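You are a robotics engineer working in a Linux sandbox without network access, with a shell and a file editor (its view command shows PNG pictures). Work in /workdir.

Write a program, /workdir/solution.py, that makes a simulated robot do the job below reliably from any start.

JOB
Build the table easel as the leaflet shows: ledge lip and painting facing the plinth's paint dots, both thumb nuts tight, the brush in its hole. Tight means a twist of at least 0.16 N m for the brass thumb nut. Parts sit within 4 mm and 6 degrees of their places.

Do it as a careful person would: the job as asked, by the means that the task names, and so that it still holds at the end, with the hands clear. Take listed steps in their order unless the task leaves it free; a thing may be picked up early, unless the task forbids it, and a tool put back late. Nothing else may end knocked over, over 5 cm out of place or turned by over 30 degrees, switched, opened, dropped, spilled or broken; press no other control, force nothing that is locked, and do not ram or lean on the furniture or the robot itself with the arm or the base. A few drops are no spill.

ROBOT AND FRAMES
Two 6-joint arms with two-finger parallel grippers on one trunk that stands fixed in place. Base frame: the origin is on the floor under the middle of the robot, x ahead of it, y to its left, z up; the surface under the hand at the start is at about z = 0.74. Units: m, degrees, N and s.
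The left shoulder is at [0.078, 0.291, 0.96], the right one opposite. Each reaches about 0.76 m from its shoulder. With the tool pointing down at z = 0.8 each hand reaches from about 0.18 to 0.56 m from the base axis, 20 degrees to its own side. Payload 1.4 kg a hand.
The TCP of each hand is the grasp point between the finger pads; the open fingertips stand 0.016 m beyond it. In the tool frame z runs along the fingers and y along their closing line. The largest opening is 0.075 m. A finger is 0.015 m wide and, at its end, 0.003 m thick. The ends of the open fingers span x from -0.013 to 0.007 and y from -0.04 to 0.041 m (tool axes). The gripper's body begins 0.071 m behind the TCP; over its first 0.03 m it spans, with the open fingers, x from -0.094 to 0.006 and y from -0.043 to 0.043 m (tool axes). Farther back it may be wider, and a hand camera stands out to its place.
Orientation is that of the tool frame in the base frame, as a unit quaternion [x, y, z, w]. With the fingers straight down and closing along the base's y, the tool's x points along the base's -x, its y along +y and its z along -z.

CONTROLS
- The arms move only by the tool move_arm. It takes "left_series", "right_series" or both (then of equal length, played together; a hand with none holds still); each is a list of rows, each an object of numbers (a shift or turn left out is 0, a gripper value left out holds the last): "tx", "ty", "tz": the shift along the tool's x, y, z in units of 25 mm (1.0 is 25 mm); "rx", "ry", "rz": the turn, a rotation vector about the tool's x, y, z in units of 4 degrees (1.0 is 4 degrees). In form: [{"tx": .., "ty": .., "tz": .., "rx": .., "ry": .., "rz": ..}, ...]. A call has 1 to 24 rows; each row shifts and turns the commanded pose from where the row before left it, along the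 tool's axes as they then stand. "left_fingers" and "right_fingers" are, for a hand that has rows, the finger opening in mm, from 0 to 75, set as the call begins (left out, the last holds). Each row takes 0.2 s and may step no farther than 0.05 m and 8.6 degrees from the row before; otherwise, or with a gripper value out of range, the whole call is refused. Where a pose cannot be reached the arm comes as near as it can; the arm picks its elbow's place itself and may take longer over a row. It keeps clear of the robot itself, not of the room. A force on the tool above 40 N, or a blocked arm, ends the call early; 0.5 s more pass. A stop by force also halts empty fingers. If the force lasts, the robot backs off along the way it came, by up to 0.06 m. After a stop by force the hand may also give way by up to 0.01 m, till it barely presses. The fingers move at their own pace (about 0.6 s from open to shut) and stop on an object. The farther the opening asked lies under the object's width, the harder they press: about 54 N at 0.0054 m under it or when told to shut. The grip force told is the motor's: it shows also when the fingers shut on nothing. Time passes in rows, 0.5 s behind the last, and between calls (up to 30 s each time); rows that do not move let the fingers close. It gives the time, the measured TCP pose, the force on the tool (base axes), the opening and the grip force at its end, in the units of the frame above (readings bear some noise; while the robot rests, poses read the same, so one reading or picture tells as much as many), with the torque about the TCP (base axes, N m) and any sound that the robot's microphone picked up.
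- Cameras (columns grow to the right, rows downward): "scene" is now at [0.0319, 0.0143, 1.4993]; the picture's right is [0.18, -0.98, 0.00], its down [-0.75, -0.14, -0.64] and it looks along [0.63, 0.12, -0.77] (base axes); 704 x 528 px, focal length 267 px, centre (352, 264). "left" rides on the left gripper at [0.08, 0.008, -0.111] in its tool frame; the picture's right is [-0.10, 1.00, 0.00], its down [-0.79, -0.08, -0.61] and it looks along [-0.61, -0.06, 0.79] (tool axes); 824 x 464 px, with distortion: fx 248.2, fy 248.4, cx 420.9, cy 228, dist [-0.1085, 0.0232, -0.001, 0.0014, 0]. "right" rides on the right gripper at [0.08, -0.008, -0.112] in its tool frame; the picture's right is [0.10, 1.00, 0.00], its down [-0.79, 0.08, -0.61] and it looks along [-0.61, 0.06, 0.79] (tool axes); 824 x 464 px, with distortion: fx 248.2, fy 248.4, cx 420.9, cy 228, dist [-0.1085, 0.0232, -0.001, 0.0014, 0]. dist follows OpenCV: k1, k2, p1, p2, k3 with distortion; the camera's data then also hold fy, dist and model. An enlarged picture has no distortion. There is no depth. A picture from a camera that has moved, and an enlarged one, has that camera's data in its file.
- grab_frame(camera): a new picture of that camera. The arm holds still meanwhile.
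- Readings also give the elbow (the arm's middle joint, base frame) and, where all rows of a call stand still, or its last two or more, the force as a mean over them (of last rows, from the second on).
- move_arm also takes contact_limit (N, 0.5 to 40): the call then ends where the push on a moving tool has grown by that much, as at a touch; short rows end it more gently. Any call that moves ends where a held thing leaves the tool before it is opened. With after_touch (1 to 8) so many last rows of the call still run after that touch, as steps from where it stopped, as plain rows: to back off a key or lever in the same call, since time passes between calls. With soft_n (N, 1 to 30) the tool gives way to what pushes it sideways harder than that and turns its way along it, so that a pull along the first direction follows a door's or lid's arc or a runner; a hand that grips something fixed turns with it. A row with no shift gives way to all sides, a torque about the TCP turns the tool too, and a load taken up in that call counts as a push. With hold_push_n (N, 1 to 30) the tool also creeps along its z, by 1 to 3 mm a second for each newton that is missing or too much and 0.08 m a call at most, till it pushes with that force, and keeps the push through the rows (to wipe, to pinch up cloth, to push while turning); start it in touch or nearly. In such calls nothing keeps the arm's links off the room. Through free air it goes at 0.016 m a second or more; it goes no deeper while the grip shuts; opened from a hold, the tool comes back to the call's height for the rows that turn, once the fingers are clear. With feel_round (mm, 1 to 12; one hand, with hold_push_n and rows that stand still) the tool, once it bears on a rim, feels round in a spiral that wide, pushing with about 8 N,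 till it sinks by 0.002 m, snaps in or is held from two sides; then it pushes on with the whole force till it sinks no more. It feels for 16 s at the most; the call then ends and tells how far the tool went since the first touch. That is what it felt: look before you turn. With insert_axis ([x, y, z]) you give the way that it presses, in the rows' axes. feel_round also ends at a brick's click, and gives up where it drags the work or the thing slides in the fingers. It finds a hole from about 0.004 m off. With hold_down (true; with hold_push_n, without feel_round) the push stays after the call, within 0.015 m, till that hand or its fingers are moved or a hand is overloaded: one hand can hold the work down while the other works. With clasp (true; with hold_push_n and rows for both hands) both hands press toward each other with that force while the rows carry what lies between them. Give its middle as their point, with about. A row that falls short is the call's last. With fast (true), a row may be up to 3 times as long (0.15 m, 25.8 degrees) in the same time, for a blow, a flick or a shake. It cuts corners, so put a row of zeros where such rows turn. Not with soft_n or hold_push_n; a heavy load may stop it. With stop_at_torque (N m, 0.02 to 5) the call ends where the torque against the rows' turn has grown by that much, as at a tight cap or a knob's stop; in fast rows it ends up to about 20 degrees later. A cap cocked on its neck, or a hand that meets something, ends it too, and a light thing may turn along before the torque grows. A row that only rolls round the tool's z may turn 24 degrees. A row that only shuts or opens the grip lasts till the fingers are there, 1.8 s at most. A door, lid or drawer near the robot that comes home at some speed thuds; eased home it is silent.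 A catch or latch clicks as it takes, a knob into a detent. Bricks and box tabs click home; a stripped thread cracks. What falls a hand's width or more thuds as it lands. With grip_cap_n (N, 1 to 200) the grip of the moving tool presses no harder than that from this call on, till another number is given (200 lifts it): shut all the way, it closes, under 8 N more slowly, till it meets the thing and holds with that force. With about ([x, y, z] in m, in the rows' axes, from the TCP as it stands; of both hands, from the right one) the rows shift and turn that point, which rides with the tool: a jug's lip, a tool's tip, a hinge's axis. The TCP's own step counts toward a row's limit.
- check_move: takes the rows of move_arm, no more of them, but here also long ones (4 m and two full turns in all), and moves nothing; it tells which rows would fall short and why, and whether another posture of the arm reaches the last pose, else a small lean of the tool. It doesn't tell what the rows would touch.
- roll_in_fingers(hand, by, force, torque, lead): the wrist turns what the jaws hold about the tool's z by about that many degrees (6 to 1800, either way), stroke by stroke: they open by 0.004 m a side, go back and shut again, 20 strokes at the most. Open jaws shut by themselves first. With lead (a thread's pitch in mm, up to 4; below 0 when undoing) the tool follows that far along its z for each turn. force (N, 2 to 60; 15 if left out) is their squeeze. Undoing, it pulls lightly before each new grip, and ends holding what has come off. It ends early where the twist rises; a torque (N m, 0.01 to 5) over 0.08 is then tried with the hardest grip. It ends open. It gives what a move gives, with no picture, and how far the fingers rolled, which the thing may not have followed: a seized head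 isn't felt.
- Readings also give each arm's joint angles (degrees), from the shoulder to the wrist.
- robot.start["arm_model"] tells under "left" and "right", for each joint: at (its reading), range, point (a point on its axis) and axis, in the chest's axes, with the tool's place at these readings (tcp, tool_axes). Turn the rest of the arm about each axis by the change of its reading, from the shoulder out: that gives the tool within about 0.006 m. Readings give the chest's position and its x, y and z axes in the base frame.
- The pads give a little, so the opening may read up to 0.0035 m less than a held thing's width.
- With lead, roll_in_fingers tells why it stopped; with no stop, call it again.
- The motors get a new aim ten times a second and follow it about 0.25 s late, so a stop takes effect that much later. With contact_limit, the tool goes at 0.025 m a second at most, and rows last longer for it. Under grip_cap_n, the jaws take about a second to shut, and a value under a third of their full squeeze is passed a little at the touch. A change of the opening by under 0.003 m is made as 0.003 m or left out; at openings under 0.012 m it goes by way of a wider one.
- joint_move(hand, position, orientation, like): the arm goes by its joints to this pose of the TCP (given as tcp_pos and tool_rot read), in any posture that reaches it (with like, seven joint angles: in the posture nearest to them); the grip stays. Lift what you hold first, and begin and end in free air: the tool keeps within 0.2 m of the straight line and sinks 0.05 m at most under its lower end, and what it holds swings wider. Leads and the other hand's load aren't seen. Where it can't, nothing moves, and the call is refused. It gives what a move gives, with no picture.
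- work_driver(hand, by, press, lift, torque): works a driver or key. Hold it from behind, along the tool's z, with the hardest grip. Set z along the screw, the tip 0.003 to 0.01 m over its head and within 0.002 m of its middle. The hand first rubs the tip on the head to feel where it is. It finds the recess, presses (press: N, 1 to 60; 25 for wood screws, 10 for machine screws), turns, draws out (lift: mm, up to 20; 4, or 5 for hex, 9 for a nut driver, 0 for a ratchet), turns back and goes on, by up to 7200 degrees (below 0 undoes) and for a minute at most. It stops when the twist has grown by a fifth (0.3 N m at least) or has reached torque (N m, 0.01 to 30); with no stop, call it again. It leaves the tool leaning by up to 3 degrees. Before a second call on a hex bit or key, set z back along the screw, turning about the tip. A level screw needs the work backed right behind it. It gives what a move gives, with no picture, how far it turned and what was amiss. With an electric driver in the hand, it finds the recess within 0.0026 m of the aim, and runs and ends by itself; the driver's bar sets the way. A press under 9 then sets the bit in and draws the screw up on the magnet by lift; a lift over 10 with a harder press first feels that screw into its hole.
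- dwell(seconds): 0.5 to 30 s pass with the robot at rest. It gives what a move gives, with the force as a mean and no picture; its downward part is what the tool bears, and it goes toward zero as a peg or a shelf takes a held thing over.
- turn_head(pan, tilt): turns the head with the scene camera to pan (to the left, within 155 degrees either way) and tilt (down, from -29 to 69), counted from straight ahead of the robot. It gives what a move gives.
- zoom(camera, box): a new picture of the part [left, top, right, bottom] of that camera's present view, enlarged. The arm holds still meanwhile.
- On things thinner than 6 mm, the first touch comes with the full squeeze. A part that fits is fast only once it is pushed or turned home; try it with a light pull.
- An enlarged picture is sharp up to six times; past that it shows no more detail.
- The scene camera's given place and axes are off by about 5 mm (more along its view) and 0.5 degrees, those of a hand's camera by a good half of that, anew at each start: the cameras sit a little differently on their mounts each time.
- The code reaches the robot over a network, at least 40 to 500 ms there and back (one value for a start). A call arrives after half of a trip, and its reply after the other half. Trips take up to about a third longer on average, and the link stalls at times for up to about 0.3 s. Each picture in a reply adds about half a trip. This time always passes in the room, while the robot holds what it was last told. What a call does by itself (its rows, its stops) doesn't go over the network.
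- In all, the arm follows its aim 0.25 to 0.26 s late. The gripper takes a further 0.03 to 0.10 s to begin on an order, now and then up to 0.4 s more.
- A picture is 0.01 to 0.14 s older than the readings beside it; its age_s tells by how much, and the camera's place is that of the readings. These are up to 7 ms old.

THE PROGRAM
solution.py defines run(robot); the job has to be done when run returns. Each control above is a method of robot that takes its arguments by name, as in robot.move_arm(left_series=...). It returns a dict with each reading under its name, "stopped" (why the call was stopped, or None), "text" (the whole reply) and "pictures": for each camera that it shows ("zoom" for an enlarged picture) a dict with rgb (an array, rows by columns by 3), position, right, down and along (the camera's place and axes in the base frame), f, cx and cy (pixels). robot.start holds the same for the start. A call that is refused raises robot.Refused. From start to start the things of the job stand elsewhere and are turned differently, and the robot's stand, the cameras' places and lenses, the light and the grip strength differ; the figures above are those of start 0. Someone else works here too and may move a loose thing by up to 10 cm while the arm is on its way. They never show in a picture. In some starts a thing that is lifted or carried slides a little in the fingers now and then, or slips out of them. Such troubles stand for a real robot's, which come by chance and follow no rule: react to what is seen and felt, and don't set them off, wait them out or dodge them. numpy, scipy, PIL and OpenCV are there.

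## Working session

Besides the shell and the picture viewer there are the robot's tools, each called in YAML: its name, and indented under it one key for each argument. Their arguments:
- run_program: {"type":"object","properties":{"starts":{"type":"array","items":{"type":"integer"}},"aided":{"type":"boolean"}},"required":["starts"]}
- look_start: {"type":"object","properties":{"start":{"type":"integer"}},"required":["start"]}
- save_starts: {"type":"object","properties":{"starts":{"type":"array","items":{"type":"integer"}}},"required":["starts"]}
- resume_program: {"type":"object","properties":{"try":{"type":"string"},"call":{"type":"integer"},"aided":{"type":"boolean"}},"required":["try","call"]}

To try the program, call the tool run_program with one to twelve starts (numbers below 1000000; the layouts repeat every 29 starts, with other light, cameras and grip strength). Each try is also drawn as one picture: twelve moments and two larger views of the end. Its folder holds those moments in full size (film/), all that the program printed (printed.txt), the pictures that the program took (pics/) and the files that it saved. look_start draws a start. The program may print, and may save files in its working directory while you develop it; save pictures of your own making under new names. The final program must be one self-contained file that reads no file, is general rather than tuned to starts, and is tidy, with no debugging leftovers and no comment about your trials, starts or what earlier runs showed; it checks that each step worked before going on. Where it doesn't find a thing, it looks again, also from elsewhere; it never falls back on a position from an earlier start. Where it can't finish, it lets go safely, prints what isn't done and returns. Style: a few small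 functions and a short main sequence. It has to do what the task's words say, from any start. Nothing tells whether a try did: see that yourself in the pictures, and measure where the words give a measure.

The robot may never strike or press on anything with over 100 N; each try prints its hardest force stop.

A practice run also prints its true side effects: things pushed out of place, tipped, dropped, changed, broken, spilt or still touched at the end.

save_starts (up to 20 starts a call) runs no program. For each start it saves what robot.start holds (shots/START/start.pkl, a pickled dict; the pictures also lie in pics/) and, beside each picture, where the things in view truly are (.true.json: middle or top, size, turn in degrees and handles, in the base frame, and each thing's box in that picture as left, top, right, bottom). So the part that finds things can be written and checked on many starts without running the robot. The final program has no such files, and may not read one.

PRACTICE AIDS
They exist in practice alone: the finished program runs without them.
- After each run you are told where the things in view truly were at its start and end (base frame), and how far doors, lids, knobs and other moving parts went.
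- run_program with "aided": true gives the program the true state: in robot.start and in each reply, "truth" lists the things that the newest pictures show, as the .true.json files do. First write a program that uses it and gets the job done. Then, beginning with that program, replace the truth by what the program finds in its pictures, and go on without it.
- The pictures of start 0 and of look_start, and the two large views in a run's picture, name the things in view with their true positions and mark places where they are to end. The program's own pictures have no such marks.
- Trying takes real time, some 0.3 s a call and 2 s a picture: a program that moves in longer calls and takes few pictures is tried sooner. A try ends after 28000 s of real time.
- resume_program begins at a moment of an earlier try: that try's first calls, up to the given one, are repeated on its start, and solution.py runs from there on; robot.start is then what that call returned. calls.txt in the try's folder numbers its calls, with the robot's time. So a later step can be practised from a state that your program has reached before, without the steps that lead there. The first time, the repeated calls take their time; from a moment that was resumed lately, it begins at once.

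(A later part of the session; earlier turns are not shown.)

View /tmp/m.png

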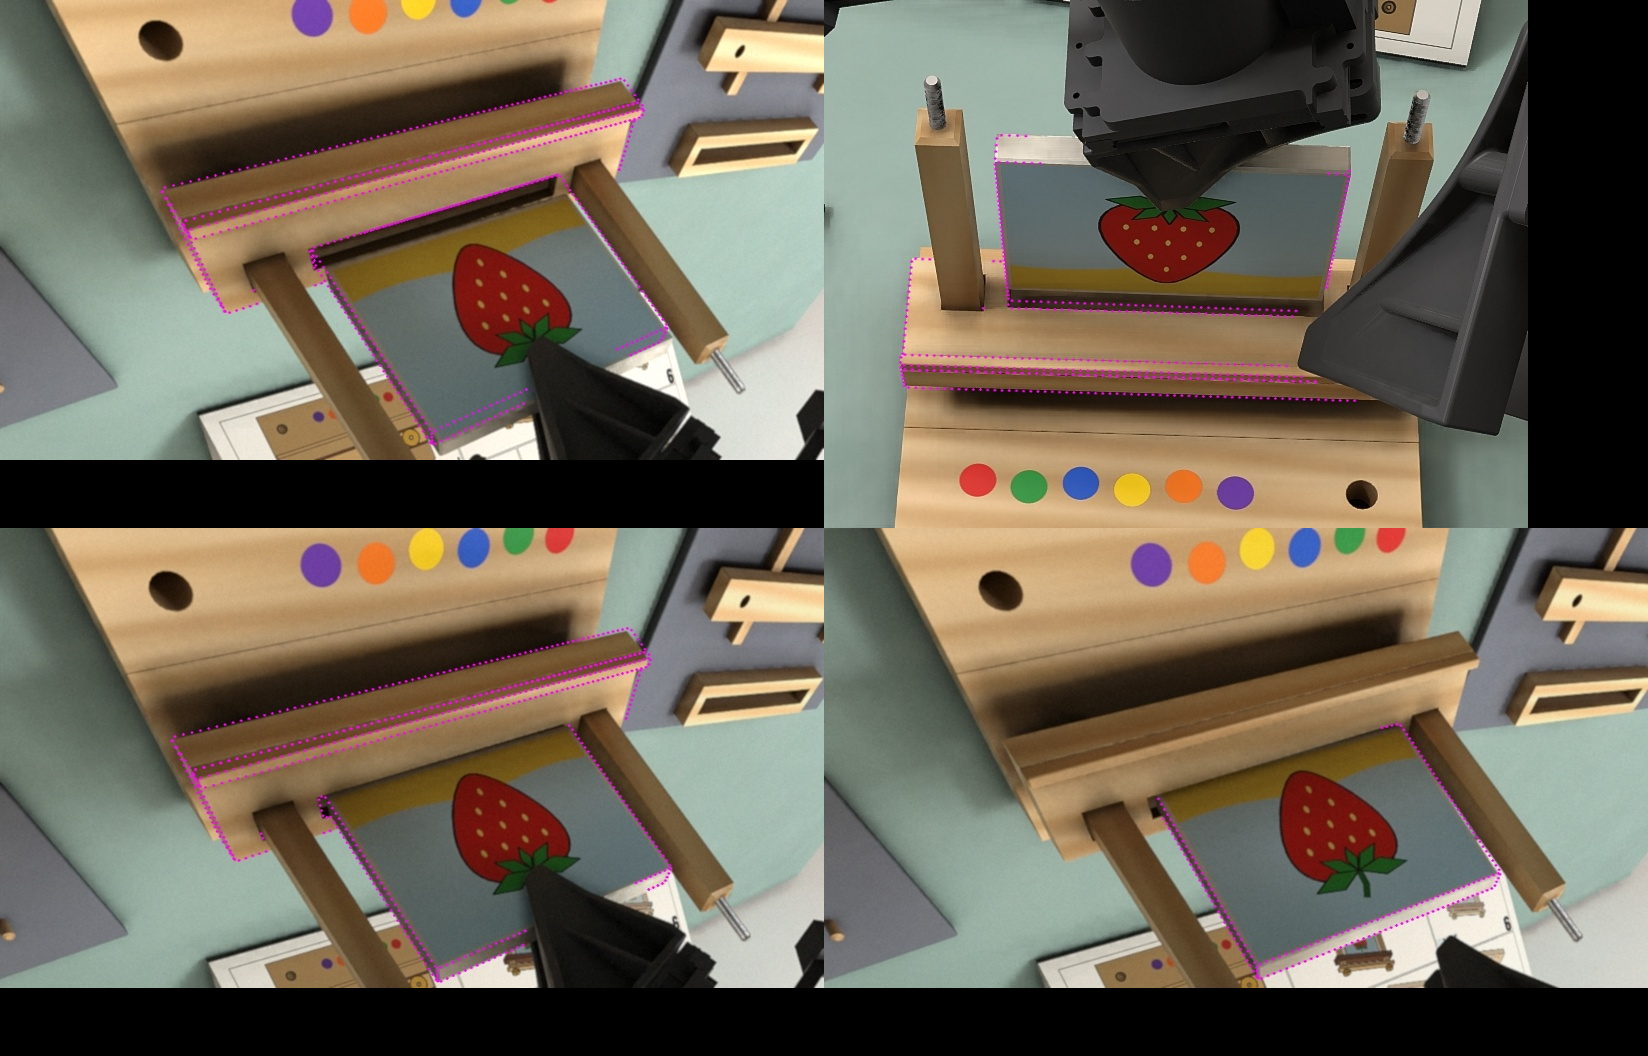

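```bash
cd /workdir; awk '/STEP 5/,/STEP 6/' runs/039_start76/log.txt | cut -c1-150 | grep -v "obs plinth" | head -24; awk '/STEP 12/,/STROKES/' runs/039_start76/log.txt | cut -c1-140 | grep -v "obs plinth\|obs rail.*OK" | head -90
```

```text
[109 176s] STEP 5 fit ['upright', 2] cpu 35
[109 176s]   choose upright [276.6 -209.3 763.7] 85.0 inf left tilt 45 skew 0
[109 176s]   choose upright [276.6 -209.3 763.7] None 14.6 right tilt 45 skew 0
[114 192s]   obs upright right v54 OK 0.82 [-0.8 0.5 1.0 -0.7 0.7 -0.6] -> [276.3 -208.9 763.5]
[116 194s]   obs upright right v55 OK 0.87 [-0.6 0.3 1.2 -0.4 0.1 0.2] -> [276.2 -208.9 763.8]
[117 196s]   settle 0 [-0.5 0.6 0.8] [0.2 -0.1 0.2] droop [1.6 1.2 3.2 0.0 0.0 0.0]
[120 199s]   obs upright right v56 OK 0.86 [-0.1 0.2 1.7 -1.1 0.8 -0.8] -> [275.9 -208.9 801.8]
[120 199s] PICKED upright right w 15.0 [0.5 8.1 41.8]
[124 210s]   obs upright right v58 OK 0.87 [-0.1 0.3 1.1 -0.5 0.4 0.1] -> [587.9 -328.4 797.1]
[128 218s] SETDOWN upright [590.9 -328.9 748.0 88.3 -20.3 -20.3]
[128 218s]   choose upright [590.9 -328.9 748.0] 85.0 3.3 right tilt 54 skew 0
[131 220s]   obs upright right v59 OK 0.92 [-0.8 1.9 3.4 -0.1 1.0 -0.3] -> [590.1 -327.9 749.2]
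[133 222s]   obs upright right v60 OK 0.93 [0.2 1.7 0.0 -0.5 0.1 0.0] -> [590.1 -327.9 749.2]
[139 234s]   settle 5 [-0.4 0.1 2.1] [0.2 -0.0 0.1] droop [-2.8 2.8 -4.3 0.2 0.7 0.1]
[142 237s]   obs upright right v61 OK 0.99 [-0.2 0.6 1.8 -0.9 -0.0 0.2] -> [587.2 -325.8 775.1]
[142 237s] PICKED upright right w 15.0 [0.1 10.8 26.4]
[146 246s]   obs upright right v63 OK 0.86 [4.3 -0.3 -3.1 0.1 -5.3 -0.1] -> [398.7 180.8 874.6]
[147 250s]   watch left True [311.8 458.6 1015.0]
[149 250s]   obs upright right v64 OK 0.72 [3.7 -0.3 -0.8 0.1 -3.7 0.0] -> [399.5 180.5 875.4]
[149 250s]   obs upright left v65 OK 0.80 [4.0 0.5 -5.7 0.2 -2.6 0.0] -> [402.7 180.4 871.0]
[149 250s]   inspect upright 2 [10.6 2.9 22.6] [-6.1 -0.1 0.7]
[149 250s] TROUBLE out of reach of the right arm ['fit', 'insert', 'enter', 'line_up', 'line', 'joints']
[150 253s] TROUBLE there is no room to set the upright down ['run', 'attempt', 'recover', 'set_down']
[154 266s]   obs upright right v66 OK 1.00 [-1.3 -1.7 -1.2 -3.7 1.9 0.1] -> [571.1 -347.3 780.0]
[457 748s] STEP 12 fasten [1] cpu 100
[457 748s]   choose nut [575.3 -214.5 751.7] 85.0 2.6 right tilt 56 skew 0
[457 748s]   choose nut [575.3 -214.5 751.7] -85.0 2.5 right tilt 56 skew 0
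[457 748s]   choose nut [558.1 -209.9 769.5] 85.0 0.6 right tilt 49 skew 0
[457 748s]   choose nut [558.1 -209.9 769.5] -85.0 0.3 right tilt 21 skew 0
[457 748s]   choose nut [558.1 -209.9 769.5] -85.0 0.3 right tilt 21 skew 0
[461 760s]   obs nut right v180 OK 0.57 [6.3 -7.6 -10.9 3.0 2.5 0.0] -> [563.0 -215.4 762.2]
[461 760s]   search nut right v180 0.00 [563.0 -215.4 762.2 1.0 -0.3 -178.2]
[463 763s]   obs nut right v181 FAIL 0.05 [0.5 0.6 -0.9 1.0 -0.7 0.0] -> [563.0 -215.4 762.2]
[463 763s]   search nut right v181 0.00 [563.0 -215.4 762.2 1.0 -0.3 -178.2]
[464 763s]   search nut right v182 0.00 None
[466 767s]   search nut scene v183 0.80 [627.9 -174.9 747.7 1.1 0.8 -26.6]
[467 767s]   search nut scene v184 0.80 [627.7 -175.1 747.8 0.3 0.5 127.0]
[467 767s] TROUBLE the nut was not where it had been ['attempt', 'fasten', 'fit', 'pick']
[467 767s]   choose nut [575.3 -214.5 751.7] 85.0 0.8 right tilt 70 skew 0
[467 767s]   choose nut [575.3 -214.5 751.7] -85.0 0.8 right tilt 70 skew 0
[467 767s]   choose nut [627.7 -175.1 747.8] 85.0 1.3 right tilt 42 skew 0
[467 767s]   choose nut [627.7 -175.1 747.8] -85.0 1.1 right tilt 35 skew 0
[467 767s]   choose nut [575.3 -214.5 751.7] 85.0 0.8 right tilt 70 skew 0
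[470 774s]   obs nut right v185 FAIL 0.36 [52.5 37.0 -10.6 -10.2 3.9 9.6] -> [575.3 -214.5 751.7]
[470 774s]   search nut right v185 0.00 [575.3 -214.5 751.7 47.6 18.8 40.2]
[471 774s]   search nut right v186 0.41 None
[473 780s]   search nut scene v187 0.36 None
[477 780s]   search nut scene v188 0.66 [609.1 -168.4 751.6 39.7 35.5 81.9]
[478 780s]   search nut scene v192 0.26 [609.1 -168.4 751.6 39.7 35.5 81.9]
[478 780s]   search nut scene v188 0.00 None
[479 789s]   watch right True [435.4 -194.0 1107.7]
[480 789s]   search nut right v193 0.00 None
[481 792s]   watch right True [501.2 -266.1 1075.1]
[482 792s]   search nut right v194 0.00 None
[483 796s]   watch right True [272.5 -349.6 1013.3]
[484 796s]   search nut right v195 0.77 [222.3 -24.1 747.5 3.5 0.6 15.5]
[485 796s]   search nut right v196 0.86 [222.0 -25.0 748.3 0.2 0.0 31.7]
[485 796s] TROUBLE the nut was not where it had been ['attempt', 'fasten', 'fit', 'pick']
[485 796s]   choose nut [222.0 -25.0 748.3] 85.0 0.3 left tilt 21 skew 0
[485 796s]   choose nut [222.0 -25.0 748.3] -85.0 0.3 right tilt 28 skew 0
[485 796s]   choose nut [627.7 -175.1 747.8] 85.0 1.3 right tilt 42 skew 0
[485 796s]   choose nut [627.7 -175.1 747.8] -85.0 1.1 right tilt 35 skew 0
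[485 796s]   choose nut [222.0 -25.0 748.3] 85.0 0.3 left tilt 21 skew 0
[489 811s]   obs nut left v197 OK 0.71 [-3.5 0.4 0.9 0.0 0.0 -0.0] -> [219.5 -24.7 748.3]
[489 811s]   search nut left v197 0.79 [220.2 -24.2 751.7 17.0 -0.8 -126.7]
[489 811s]   choose nut [220.2 -24.2 751.7] 85.0 0.4 left tilt 35 skew 0
[492 815s]   obs nut left v198 OK 0.72 [1.6 1.4 -0.9 0.3 0.4 0.0] -> [221.7 -22.9 751.3]
[494 817s]   obs nut left v199 OK 0.77 [-1.5 -1.1 0.2 0.2 -0.1 -0.3] -> [220.8 -23.5 751.2]
[496 821s]   settle 1 [1.4 0.2 -0.8] [0.2 -0.2 -0.2] droop [2.2 -0.6 -1.3 -0.0 0.1 -0.1]
[499 825s]   obs nut left v200 OK 0.68 [0.3 0.4 -0.8 -0.2 0.3 -0.0] -> [219.4 -21.8 784.7]
[499 825s] PICKED nut left w 26.2 [-6.1 1.7 9.1]
[499 825s] PICKED nut left w 26.2 [-6.1 1.7 9.1]
[505 840s]   obs nut left v203 OK 0.73 [-0.1 -0.1 -1.3 0.0 -0.0 -0.0] -> [402.7 180.3 973.6]
[506 845s]   watch right True [362.2 -59.4 1036.8]
[509 845s]   obs nut left v204 OK 0.71 [-0.2 -0.0 -1.1 -0.2 -0.1 0.0] -> [403.7 180.5 974.1]
[509 845s]   obs nut right v205 OK 0.80 [0.3 -1.2 -1.8 -13.7 1.6 0.1] -> [403.5 179.2 973.1]
[509 845s]   obs nut scene v206 OK 0.92 [0.4 -1.0 -0.1 -0.3 0.5 -0.0] -> [403.5 178.8 973.1]
[509 845s]   inspect nut 3 [-1.5 -0.3 22.3] [-4.6 -11.4 -0.2]
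[512 851s]   settle 2 [0.3 0.0 1.0] [0.1 -0.3 0.0] droop [3.7 -1.0 -0.7 -0.3 -0.1 0.0]
[515 851s]   obs nut left v207 OK 0.83 [-0.3 -0.2 0.0 -0.1 -0.3 0.3] -> [405.4 177.5 966.3]
[515 851s]   obs nut right v208 OK 0.90 [0.6 -0.2 -1.5 -0.8 0.8 0.1] -> [405.3 177.6 965.4]
[515 851s]   obs nut scene v209 OK 0.93 [0.3 -0.6 0.2 0.1 0.3 -0.1] -> [405.3 177.3 965.7]
[515 851s]   inspect nut 3 [0.4 -0.2 14.7] [-0.1 -0.1 0.0]
[516 854s]   press [-1] {} -> [3.7 -5.2 9.2] [0.5 -2.2 -0.0] [2.3, 0.8, 4.8]
[517 860s]   rub [9.2 4.0] -> [0.1 -0.7 9.4] [-0.1 0.1 -0.2] [1.8, -0.5, 0.7]
[518 861s]   press [-1] {} -> [2.4 -6.5 9.0] [0.4 -2.3 -0.2] [2.2, 0.5, 6.1]
[521 861s]   obs nut left v210 OK 0.81 [-0.3 0.0 0.2 0.1 -0.3 0.2] -> [407.3 171.5 960.1]
[521 861s]   obs nut right v211 OK 0.88 [0.9 -0.7 -1.6 -0.6 0.7 -0.0] -> [407.1 171.6 959.1]
[521 861s]   obs nut scene v212 OK 0.90 [0.8 -1.6 0.4 0.1 0.1 -0.4] -> [407.2 171.0 959.5]
[521 861s]   inspect nut 3 [0.8 -6.3 8.5] [0.2 -2.5 -0.2]
[525 870s]   settle 3 [0.1 0.3 -0.2] [-0.1 0.0 0.0] droop [4.0 -0.5 -0.1 -0.2 -0.3 0.2]
[528 870s]   obs nut left v213 OK 0.83 [-0.3 0.3 -0.0 -0.2 -0.2 -0.1] -> [406.8 177.5 965.1]
[528 870s]   obs nut right v214 OK 0.90 [0.9 -0.6 -2.2 -0.2 0.7 0.1] -> [406.6 177.6 963.6]
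[528 870s]   obs nut scene v215 OK 0.87 [0.9 -1.0 0.6 0.5 0.0 -0.1] -> [406.7 177.3 964.1]
[528 870s]   inspect nut 3 [1.0 0.0 13.1] [-0.2 -0.0 -0.1]
[529 872s]   press [-1] {} -> [2.0 -2.4 8.0] [0.4 -1.4 0.1] [1.8, 1.0, 5.3]
[530 878s]   rub [8.0 4.0] -> [0.1 -2.1 8.6] [-0.1 0.2 -0.3] [1.3, 0.2, 1.3]
[531 880s]   press [-1] {} -> [3.3 -3.4 8.4] [0.7 -1.5 -0.0] [1.8, 0.8, 5.1]
[534 880s]   obs nut left v216 OK 0.85 [-0.4 0.4 0.1 0.1 0.0 -0.2] -> [408.9 174.2 959.6]
[534 880s]   obs nut right v217 OK 0.89 [1.6 -0.9 -1.9 -0.4 0.6 0.1] -> [408.7 174.3 958.3]
[534 880s]   obs nut scene v218 OK 0.88 [1.2 -1.2 0.8 0.5 0.0 -0.1] -> [409.0 173.8 959.0]
[534 880s]   inspect nut 3 [1.7 -3.0 8.0] [0.7 -1.6 -0.1]
[536 884s]   settle 1 [0.1 -0.2 0.9] [0.0 0.1 -0.0] droop [4.0 -0.4 -0.7 -0.1 -0.3 0.2]
[539 884s]   obs nut left v219 OK 0.84 [-0.3 0.4 0.1 -0.3 -0.1 -0.1] -> [407.8 176.8 966.4]
[539 884s]   obs nut right v220 OK 0.83 [1.2 -0.6 -1.7 -0.1 0.6 0.1] -> [407.7 176.9 965.2]
[539 884s]   obs nut scene v221 OK 0.87 [1.1 -0.1 0.7 0.5 0.2 -0.1] -> [408.0 177.0 965.8]
[539 884s]   inspect nut 3 [0.8 -2.2 14.8] [0.0 -0.1 0.0]
[541 889s]   settle 2 [-0.2 -0.8 0.4] [-0.1 -0.1 0.1] droop [4.6 0.3 -0.3 -0.2 -0.5 0.3]
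[544 889s]   obs nut left v222 OK 0.83 [-0.3 0.2 0.2 -0.1 -0.2 -0.1] -> [406.9 178.4 965.5]
[544 889s]   obs nut right v223 OK 0.88 [1.4 -0.8 -1.2 -0.3 0.5 0.1] -> [406.9 178.4 964.8]
[544 889s]   obs nut scene v224 OK 0.85 [1.1 -0.6 0.7 0.5 0.1 -0.1] -> [407.0 178.4 965.4]
[544 889s]   inspect nut 3 [-0.1 -1.4 14.4] [-0.0 0.1 -0.2]
[546 893s]   settle 2 [-0.1 0.5 -1.5] [-0.1 -0.1 -0.1] droop [3.9 -0.2 0.2 -0.3 -0.4 0.2]
[549 893s]   obs nut left v225 OK 0.79 [-0.3 0.2 0.2 -0.3 -0.1 -0.0] -> [406.9 180.3 963.6]
```

```bash
cd /workdir; wc -l src/*.py; cat src/a_*.py src/b_*.py src/c_*.py
```

```text
    92 src/a_geometry.py
   169 src/b_shapes.py
   171 src/c_vision.py
   223 src/d_world.py
   230 src/e_arm.py
   160 src/f_plan.py
   201 src/g_bench.py
   193 src/h_skills.py
   173 src/i_fit.py
   183 src/j_job.py
   129 src/z_debug.py
  1924 total
"""Builds the table easel.

Lengths are in mm and angles in degrees; a pose is a 4 x 4 matrix. The parts are found by fitting
their outlines to the pictures, and the same fits calibrate the soft arms against the plinth.
"""
import contextlib
import functools
import itertools

import cv2
import numpy as np
from numpy.linalg import inv, norm
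from scipy.spatial import ConvexHull
from scipy.spatial.transform import Rotation

cv2.setNumThreads(1)
rng = np.random.default_rng(0)
UP = np.eye(4)


class Trouble(Exception):
    """A step did not work."""


class NoWay(Trouble):
    """A place cannot be reached without a collision."""


# ---------------------------------------------------------------- poses

def shift(x=0.0, y=0.0, z=0.0):
    x, y, z = np.broadcast_arrays(x, y, z)
    T = np.zeros(x.shape + (4, 4)) + np.eye(4)
    T[..., 0, 3], T[..., 1, 3], T[..., 2, 3] = x, y, z
    return T


def turn(axis, angle):
    i, j = {'x': (1, 2), 'y': (2, 0), 'z': (0, 1)}[axis]
    a = np.radians(angle)
    T = np.zeros(np.shape(a) + (4, 4)) + np.eye(4)
    T[..., i, i] = T[..., j, j] = np.cos(a)
    T[..., j, i], T[..., i, j] = np.sin(a), -np.sin(a)
    return T


def pose(place, rotation):
    T = shift(*np.moveaxis(np.asarray(place, float), -1, 0))
    T[..., :3, :3] = rotation.as_matrix()
    return T


def twist(v):
    """The pose of a shift v[:3] and a rotation vector v[3:]."""
    v = np.array(v, float)
    return pose(v[..., :3], Rotation.from_rotvec(v[..., 3:], degrees=True))


def untwist(T):
    return np.concatenate([T[..., :3, 3], Rotation.from_matrix(T[..., :3, :3]).as_rotvec(degrees=True)], -1)


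def apply(T, points):
    return points @ np.swapaxes(T[..., :3, :3], -1, -2) + T[..., None, :3, 3]


def between(A, B, steps):
    """Poses on the straight way from A (left out) to B."""
    return A @ twist(np.linspace(0, 1, steps + 1)[1:, None] * untwist(inv(A) @ B))


def products(*lists):
    """Every product of one pose from each list."""
    out = np.eye(4)[None]
    for poses in lists:
        out = (out[:, None] @ np.reshape(poses, (1, -1, 4, 4))).reshape(-1, 4, 4)
    return out


def pointing(heading, tilt):
    """Tool orientations: fingers down, then swung by tilt toward the heading."""
    return products(turn('z', heading), turn('y', 180 - np.asarray(tilt, float)))


def yaw(T):
    return np.degrees(np.arctan2(T[1, 0] - T[0, 1], T[0, 0] + T[1, 1]))


def lean(T):
    return np.degrees(np.arccos(np.clip(T[..., 2, 2], -1, 1)))


# ---------------------------------------------------------------- shapes

def some(items, count):
    return items[np.linspace(0, len(items) - 1, min(count, len(items))).astype(int)]


def square(x, y, half_x, half_y=None):
    return np.array([[-1, -1], [1, -1], [1, 1], [-1, 1]]) * [half_x, half_y or half_x] + [x, y]


def circle(x, y, radius, corners=24):
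    a = np.arange(corners) * 2 * np.pi / corners
    return np.c_[np.cos(a), np.sin(a)] * radius + [x, y]


def level(outline, *heights):
    return np.vstack([np.c_[outline, np.full(len(outline), z)] for z in heights])


def box(x, y, z):
    return np.array(list(itertools.product(x, y, z)), float)


class Shape:
    """Convex solids with points along their edges, and spots whose colour is known."""

    def __init__(self, spacing=3.0):
        self.spacing, self.solids, self.corners = spacing, [], np.zeros((0, 3))
        self.edges = np.zeros((0, 5, 3))  # point, direction, the normals of both faces, number of the feature
        self.features = 0
        self.spots, self.spot_colours = np.zeros((0, 2, 3)), np.zeros(0, int)  # point and normal

    def _edge(self, a, b, normals):
        count = max(1, round(norm(b - a) / self.spacing))
        rows = [[a + (b - a) * (i + 0.5) / count, (b - a) / norm(b - a), *normals, [self.features] * 3]
                for i in range(count)]
        self.edges = np.concatenate([self.edges, rows])

    def paint(self, points, normal, colour):
        if colour:
            self.spots = np.concatenate([self.spots, [[p, normal] for p in points]])
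            self.spot_colours = np.r_[self.spot_colours, [COLOURS.index(colour)] * len(points)]
        return self

    def solid(self, corners, colour=None):
        hull, self.features = ConvexHull(corners), self.features + 1
        normals = hull.equations[:, :3]
        self.solids.append(np.unique(hull.equations.round(5), axis=0))
        for i, (triangle, neighbours) in enumerate(zip(hull.simplices, hull.neighbors)):
            for k, j in enumerate(neighbours):
                if j > i and normals[i] @ normals[j] < 0.9999:
                    self._edge(*corners[np.delete(triangle, k)], normals[[i, j]])
            a, b, c = corners[triangle]
            count = int(norm(np.cross(b - a, c - a)) / (16 * self.spacing ** 2) + rng.random())
            if count:
                self.paint(rng.dirichlet([2, 2, 2], count) @ [a, b, c], normals[i], colour)
        self.planes = np.vstack(self.solids)
        self.firsts = np.cumsum([0] + [len(s) for s in self.solids[:-1]])
        thinned = np.unique((self.edges[:, 0] / max(5, self.spacing)).round(), axis=0, return_index=True)[1]
        self.corners = np.vstack([self.corners, corners])
        self.points = np.vstack([some(self.corners, 80), self.edges[thinned, 0]])
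        self.low, self.high = self.corners.min(0), self.corners.max(0)
        return self

    def mark(self, outline, z, colour='dark', facing=1):
        """A hole, groove or dot in a level face."""
        ring, normal = level(outline, z), np.array([0, 0, facing])
        self.features += 1
        for a, b in zip(ring, np.roll(ring, -1, 0)):
            self._edge(a, b, [normal, normal])
        keep = ~np.all((self.spots[:, 0] > ring.min(0) - 1) & (self.spots[:, 0] < ring.max(0) + 1), 1)
        self.spots, self.spot_colours = self.spots[keep], self.spot_colours[keep]
        inner = ring[::max(1, len(ring) // 4)]
        self.paint(ring.mean(0) + 0.35 * (inner - ring.mean(0)), normal, colour)
        return self

    def distance(self, points):
        """About how far points lie outside the shape (below 0: inside)."""
        heights = points @ self.planes[:, :3].T + self.planes[:, 3]
        return np.maximum.reduceat(heights, self.firsts, -1).min(-1)

    def hides(self, eye, points, grow):
        """Whether the shape, grown a little, stands between the eye and each point."""
        here = points @ self.planes[:, :3].T + self.planes[:, 3] - grow
        there = self.planes[:, :3] @ eye + self.planes[:, 3] - grow
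        crossing = here / (here - there + 1e-9)
        enters = np.maximum.reduceat(np.where(here > 0, np.where(there > 0, 2, crossing), 0), self.firsts, 1)
        leaves = np.minimum.reduceat(np.where((there > 0) & (here <= 0), crossing, 1), self.firsts, 1)
        return ((enters < leaves) & (leaves < 1)).any(1)


COLOURS = ['dark', 'wood', 'walnut', 'brass', 'green', 'red', 'board']
TABLE = 740.0
POST_X, POST_Y, BRUSH_HOLE = 25.0, 85.0, (-45.0, -85.0)


def plinth_shape():
    shape = Shape(4).solid(box((-70, 70), (-110, 110), (-25.5, 0)), 'wood').mark(circle(*BRUSH_HOLE, 6.65, 16), 0)
    for y in (-POST_Y, POST_Y):
        shape.mark(square(POST_X, y, 8.3), 0)
    for i, colour in enumerate(['red', 'green', None, None, None, None]):
        shape.mark(circle(-43.5 - 2.3 * (i % 2), 76.7 - 21.7 * i, 7.9, 12), 0, colour)
    return shape


def bar_shape(x, half_height, hole, colour):
    shape = Shape().solid(box(x, (-108, 108), (0.4 - half_height, half_height)), colour)
    for y in (-POST_Y, POST_Y):
        shape.mark(hole + [0, y], half_height).mark(hole + [0, y], -half_height, facing=-1)
    return shape


def board_shape(x, y, *fittings):
    """A board whose middle lies at x, y from the canvas or brush that stands on it."""
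    shape = Shape(6).solid(box((x - 160, x + 160), (y - 130, y + 130), (0.5, 8)), 'board')
    for corners in fittings:
        shape.solid(corners + [x, y, 0], 'wood')
    return shape


def lathe(shape, colour, *profile, corners=16):
    """Adds a round solid, given as pairs of height and radius."""
    return shape.solid(np.vstack([level(circle(0, 0, r, corners), z) for z, r in profile]), colour)


@functools.cache
def hand_shape(opening):
    """Fingers, body, motor and camera, in the tool frame."""
    shape = Shape(7)
    for side in (-1, 1):
        sections = [((-2, 6), 3, 16), ((-16, 7), 7, 0), ((-88, 7), 30, -58)]
        rings = [box(x, side * (opening / 2 + np.array([0, thick])), [z]) for x, thick, z in sections]
        shape.solid(np.vstack(rings[:2])).solid(np.vstack(rings[1:]))
    wide = max(45, opening / 2 + 35)
    shape.solid(box((-94, 7), (-wide, wide), (-101, -58))).solid(level(circle(-44, 0, 35, 8), -200, -101))
    return shape.solid(box((-10, 90), (-14, 14), (-140, -126))).solid(box((79, 105), (-21, 21), (-140, -112)))


LINKS = [Shape(20).solid(box((-42, 42), (-48, 48), (-30, 300))),
         Shape(14).solid(np.vstack([box((-95, 40), (-42, 42), [-30]), box((-95, -25), (-38, 38), [275])])),
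         Shape(14).solid(box((-36, 36), (-42, 42), (0, 105)))]
SHAPES = {
    'plinth': plinth_shape(),
    'upright': lathe(Shape().solid(np.vstack([level(square(0, 0, 6.4), -103, 77), level(square(0, 0, 8), -100, 74)]),
                                   'wood'), None, (77, 3), (103, 3), corners=12),
    'spacer': Shape(2).solid(level(square(0, 0, 14.85), -11.5, 12), 'walnut')
    .mark(square(0, 0, 8.6), 12).mark(square(0, 0, 8.6), -12, facing=-1),
    'ledge': bar_shape((-37.4, 16), 8, square(0, 0, 8.6), 'wood').mark(square(0, 0, 6.75, 66), 8, None)
    .solid(box((-37.4, -32.6), (-108, 108), (8, 12))),
    'canvas': Shape().solid(box((-6, 6), (-65, 65), (-50, 50))).paint(box([-6], (-18, 0, 18), (-8, 4)), [-1, 0, 0], 'red'),
    'clamp bar': bar_shape((-16, 16), 8, square(0, 0, 8.6), 'walnut').mark(square(0, 0, 6.75, 66), -8, None, -1),
    'rail': bar_shape((-12, 12), 5, circle(0, 0, 3.65, 12), 'wood'),
    'nut': lathe(lathe(Shape(2), 'brass', (-2.5, 13.2), (-1.5, 13.8), (6.4, 13.8), (7.5, 13.2), corners=24),
                 'brass', (-7.5, 7.8), (-2.5, 7.8)).mark(circle(0, 0, 3.25, 16), 7.5),
    'brush': lathe(lathe(lathe(Shape(3), 'green', (-67.5, 5.8), (-5, 5.8), (28.5, 4.7)), None, (28.5, 4.7), (46.8, 4.5)),
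                   None, (46.8, 4.4), (54.5, 5.1), (67.5, 2)),
    'bar board': board_shape(-131, 0, box((-130, 87), (-60, -50), (8, 16)), box((-130, 87), (50, 60), (8, 16)),
                             box((116, 145), (-75, 75), (8, 22))),
    'upright board': board_shape(-120, 60, box((-100, 0), (-50, -40), (8, 16)), box((-100, 0), (50, 60), (8, 16)),
                                 box((100, 140), (-80, -40), (8, 30)), box((118, 122), (18, 22), (8, 18)),
                                 box((118, 122), (88, 92), (8, 18))),
    'room': Shape(500).solid(box((-400, 1200), (-1500, 1500), (-200, 0)))
    .solid(box((-900, 1200), (-900, -680), (0, 1000))),
    'deck': Shape(20).solid(box((-100, 157), (-460, 460), (800, 895))).solid(level(circle(65, 300, 70, 8), 895, 1010))
    .solid(level(circle(65, -300, 70, 8), 895, 1010)),
    'leaflet': Shape(10).solid(np.vstack([box((-96, 96), (-210, 210), [2]), box([36], (-210, 210), [265])])),
}


# ---------------------------------------------------------------- pictures

def ramp(value, low, high):
    return np.clip((value - low) / (high - low), 0, 1)


def colour_maps(rgb):
    """How well each pixel agrees with each of the COLOURS."""
    r, g, b = np.moveaxis(np.log(cv2.GaussianBlur(rgb.astype(np.float32), (0, 0), 0.7) + 6), -1, 0)
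    bright = np.exp(np.maximum(r, g))
    warm, yellow = r - g, g - b
    glare = 0.6 * ramp(np.exp(r), 245, 255)
    return [ramp(bright, 105, 55),
            np.maximum(glare, ramp(r - b, 0.02, 0.12) * ramp(warm, -0.08, -0.02) * ramp(warm, 0.4, 0.3)
                       * ramp(yellow, 0.8, 0.55) * ramp(bright, 55, 85)),
            ramp(warm, 0.14, 0.22) * ramp(warm, 0.8, 0.6) * ramp(yellow - warm, 0.15, 0.02) * ramp(bright, 20, 35),
            np.maximum(glare, ramp(yellow, 0.4, 0.7) * ramp(warm, -0.15, -0.05) * ramp(warm, 0.5, 0.38)
                       * ramp(bright, 45, 70)),
            ramp(warm, -0.3, -0.5) * ramp(yellow, 0.2, 0.4),
            ramp(warm, 0.5, 0.8) * ramp(yellow, 0.5, 0.3) * ramp(bright, 45, 70),
            ramp(yellow, 0.05, -0.02) * ramp(abs(warm), 0.18, 0.1) * ramp(bright, 45, 70) * ramp(bright, 250, 230)]


class Lens:
    """Where points in a camera's frame fall in its picture."""

    def __init__(self, picture):
        self.focal = np.array([picture['f'], picture.get('fy', picture['f'])])
        self.centre, self.size = np.array([picture['cx'], picture['cy']]), np.array(picture['rgb'].shape[1::-1])
        self.distortion = picture.get('dist')

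    def pixels(self, points):
        depth = np.maximum(points[..., 2], 1)
        x, y = points[..., 0] / depth, points[..., 1] / depth
        if self.distortion is not None:
            k1, k2, p1, p2 = self.distortion[:4]
            r = x * x + y * y
            gain = 1 + k1 * r + k2 * r * r
            x, y = x * gain + 2 * p1 * x * y + p2 * (r + 2 * x * x), y * gain + p1 * (r + 2 * y * y) + 2 * p2 * x * y
        return np.stack([x, y], -1) * self.focal + self.centre

    def holds(self, pixels, border=3):
        return ((pixels > border) & (pixels < self.size - 1 - border)).all(-1)

    def box(self, points):
        """A part of the picture that holds the points and shows them no finer than the shapes are modelled."""
        pixels, scale = np.clip(self.pixels(points), 0, self.size), self.focal[0] / np.median(abs(points[:, 2]))
        low, high = pixels.min(0) - 8 - 10 * scale, pixels.max(0) + 8 + 10 * scale
        half = self.size / 2 * np.clip(max(*(high - low) / self.size, scale / 2.4), 1 / 6, 1)
        middle = np.clip((low + high) / 2, half, self.size - half)
        return np.r_[middle - half, middle + half].round().astype(int).tolist()


class View(Lens):
    """A picture, prepared for matching shapes against it. Poses here are in the camera's frame."""

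    def __init__(self, picture, camera):
        super().__init__(picture)
        self.camera, rgb = camera, np.ascontiguousarray(picture['rgb'])
        self.lab = cv2.GaussianBlur(cv2.cvtColor(rgb, cv2.COLOR_RGB2LAB).astype(np.float32), (0, 0), 0.7)
        gx, gy = (cv2.Sobel(self.lab, -1, i, 1 - i, scale=1 / 8) for i in (1, 0))
        xx, yy, xy = (np.einsum('ijk,ijk->ij', a, b) for a, b in ((gx, gx), (gy, gy), (gx, gy)))
        strength = xx + yy + 6 ** 2
        self.burnt = cv2.erode(np.uint8(rgb.min(-1) > 235), np.ones((3, 3), np.uint8))
        self.maps = [np.dstack([(yy - xx) / strength, -2 * xy / strength, *colour_maps(rgb)])]
        for _ in range(5):
            self.maps.append(cv2.pyrDown(self.maps[-1]) * np.float32([1.5] * 2 + [1] * len(COLOURS)))

    def sample(self, pixels, channel, blur=0):
        maps = self.maps[blur]
        x, y = (np.clip(pixels[..., i] / 2 ** blur + 0.5, 0, maps.shape[1 - i] - 1).astype(int) for i in (0, 1))
        return maps[y, x, channel] * self.holds(pixels, 0)

    def overexposed(self, points):
        x, y = np.clip(self.pixels(points) + 0.5, 0, self.size - 1).astype(int).T
        return self.burnt[y, x] > 0

    def outline(self, edges, T):
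        """Where the edge points fall, and which way the edges run there."""
        pixels = self.pixels(apply(T, edges[:, 0]))
        along = self.pixels(apply(T, edges[:, 0] + 0.1 * edges[:, 1])) - pixels
        return pixels, along / (norm(along, axis=-1, keepdims=True) + 1e-9)

    def colour_score(self, spots, colours, T, blur=0):
        seen, score = facing(spots[:, 0], spots[:, 1], T), 0
        found = self.sample(self.pixels(apply(T, spots[:, 0])), colours + 2, blur) * seen
        for colour in set(colours):
            own = colours == colour
            score = score + found[..., own].sum(-1) / (seen[..., own].sum(-1) + 0.1) / len(set(colours))
        return score

    def edge_score(self, edges, T, blur):
        (pixels, along), seen = self.outline(edges, T), showing(edges, T)
        x, y = along[..., 0], along[..., 1]
        agreement = self.sample(pixels, 0, blur) * (x * x - y * y) + self.sample(pixels, 1, blur) * 2 * x * y
        return (agreement * seen).sum(-1) / (seen.sum(-1) + 1)

    def misses(self, edges, T, window):
        """How far each edge point lies off the nearest edge in the picture; how a twist or a swelling changes that."""
        pixels, along = self.outline(edges, T)
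        across, steps = along[:, ::-1] * [1, -1], np.arange(-window - 1, window + 1.1, 0.5)
        swollen = edges[:, 0] + 0.01 * (edges[:, 2] + edges[:, 3]) * ((edges[:, 2] * edges[:, 3]).sum(1) < 0.9999)[:, None]
        nudged = self.pixels(np.vstack([apply(T @ twist(np.eye(6) * 0.01), edges[:, 0]), [apply(T, swollen)]]))
        slopes = ((nudged - pixels) * across).sum(-1).T / 0.01
        profile = 0
        for side in (-1, 0, 1):
            grid = np.float32((pixels + side * along)[:, None] + steps[:, None] * across[:, None])
            profile = profile + cv2.remap(self.lab, grid, None, cv2.INTER_CUBIC, borderMode=cv2.BORDER_REPLICATE) / 3
        contrast = norm(profile[:, 2:] - profile[:, :-2], axis=-1)
        before, here, after, steps = contrast[:, :-2], contrast[:, 1:-1], contrast[:, 2:], steps[2:-2]
        merit = here ** 0.5 * (here >= before) * (here > after) * (here > 2.5) / (1 + (steps / window) ** 2)
        best = np.arange(len(edges)), merit.argmax(1)
        peak = steps[best[1]] + 0.25 * (before - after)[best] / ((before - 2 * here + after)[best] - 1e-6)
        return np.where(merit[best] > 0, peak, 99), slopes


def facing(points, normals, T):
    eye = inv(T)[..., :3, 3]
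    return eye @ normals.T > (points * normals).sum(-1)


def showing(edges, T):
    """Edges that show: creases on a face toward the camera, and the outline of round bodies."""
    one, other = (facing(edges[:, 0], edges[:, i], T) for i in (2, 3))
    bend = (edges[:, 2] * edges[:, 3]).sum(-1)
    return (one ^ other) | one & other & ((bend < 0.8) | (bend > 0.9999))


def fit(view, shape, T, spread, in_sight):
    """Fits the shape near T. Gives its pose, that pose's covariance and a score from 0 to 1."""
    def visible(T):
        edges = shape.edges[showing(shape.edges, T)]
        return some(edges[in_sight(T, edges[:, 0])], 400)

    edges, middle, cloud = visible(T), np.zeros(6), spread
    if len(edges) < 15:
        return T, spread, 0
    slopes = view.misses(edges, T, 1)[1][:, :6]
    spots = some(np.flatnonzero(in_sight(T, shape.spots[:, 0])), 60)
    edges = some(shape.edges[in_sight(T, shape.edges[:, 0], False)], 600)
    edges = some(edges[showing(edges, T @ twist(rng.multivariate_normal(middle, spread, 8))).any(0)], 130)
    for _ in range(14):
        width = np.sqrt(np.mean((slopes @ cloud * slopes).sum(1)))
        if width < 0.8:
            break
        blur, tries = int(np.clip(np.log2(width) - 0.3, 0, 5)), rng.multivariate_normal(middle, cloud, 200)
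        poses = T @ twist(tries)
        scores = view.edge_score(edges, poses, blur) - 0.004 * (tries @ inv(spread) * tries).sum(1)
        scores += 0.5 * view.colour_score(shape.spots[spots], shape.spot_colours[spots], poses, max(blur - 1, 0))
        best = tries[np.argsort(-scores)[:16]]
        middle, cloud = best[:8].mean(0), 0.35 * cloud + 0.65 * np.cov(best.T)
    swelling = np.diag([0] * 6 + [np.hypot(0.1, 0.3 * T[2, 3] / view.focal[0]) ** -2])
    start, T, prior = T, T @ twist(middle), np.pad(inv(spread) / 4, (0, 1)) + swelling
    for window in (4, 3, 2, 1.5):
        edges = visible(T) if window > 2 else edges
        if len(edges) < 15:
            return T, spread, 0
        (misses, slopes), step, back = view.misses(edges, T, window), np.zeros(7), np.r_[untwist(inv(T) @ start), 0]
        for _ in range(4):
            weights = min(2, 100 / len(edges)) / (1 + ((misses - slopes @ step) / (window / 3)) ** 2) ** 2
            information = slopes.T * weights @ slopes
            step = np.linalg.solve(information + prior, slopes.T @ (weights * misses) + prior @ back)
        T = T @ twist(step[:6])
    hits, features = abs(misses - slopes @ step) < 0.8, edges[:, 4, 0].astype(int)
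    due = np.where(hits | ~view.overexposed(apply(T, edges[:, 0])), 1, 0.1)
    expected = inv(np.linalg.cholesky(slopes.T * due @ slopes + 20 * prior))
    weakest = np.linalg.eigvalsh(expected @ (slopes.T * hits @ slopes + 20 * prior) @ expected.T)[0]
    share = np.average(hits, weights=due * np.bincount(features)[features] ** -0.5)
    return T, inv(information + swelling + 1e-5 * np.eye(7))[:6, :6], (2 * share + weakest) / 3
```

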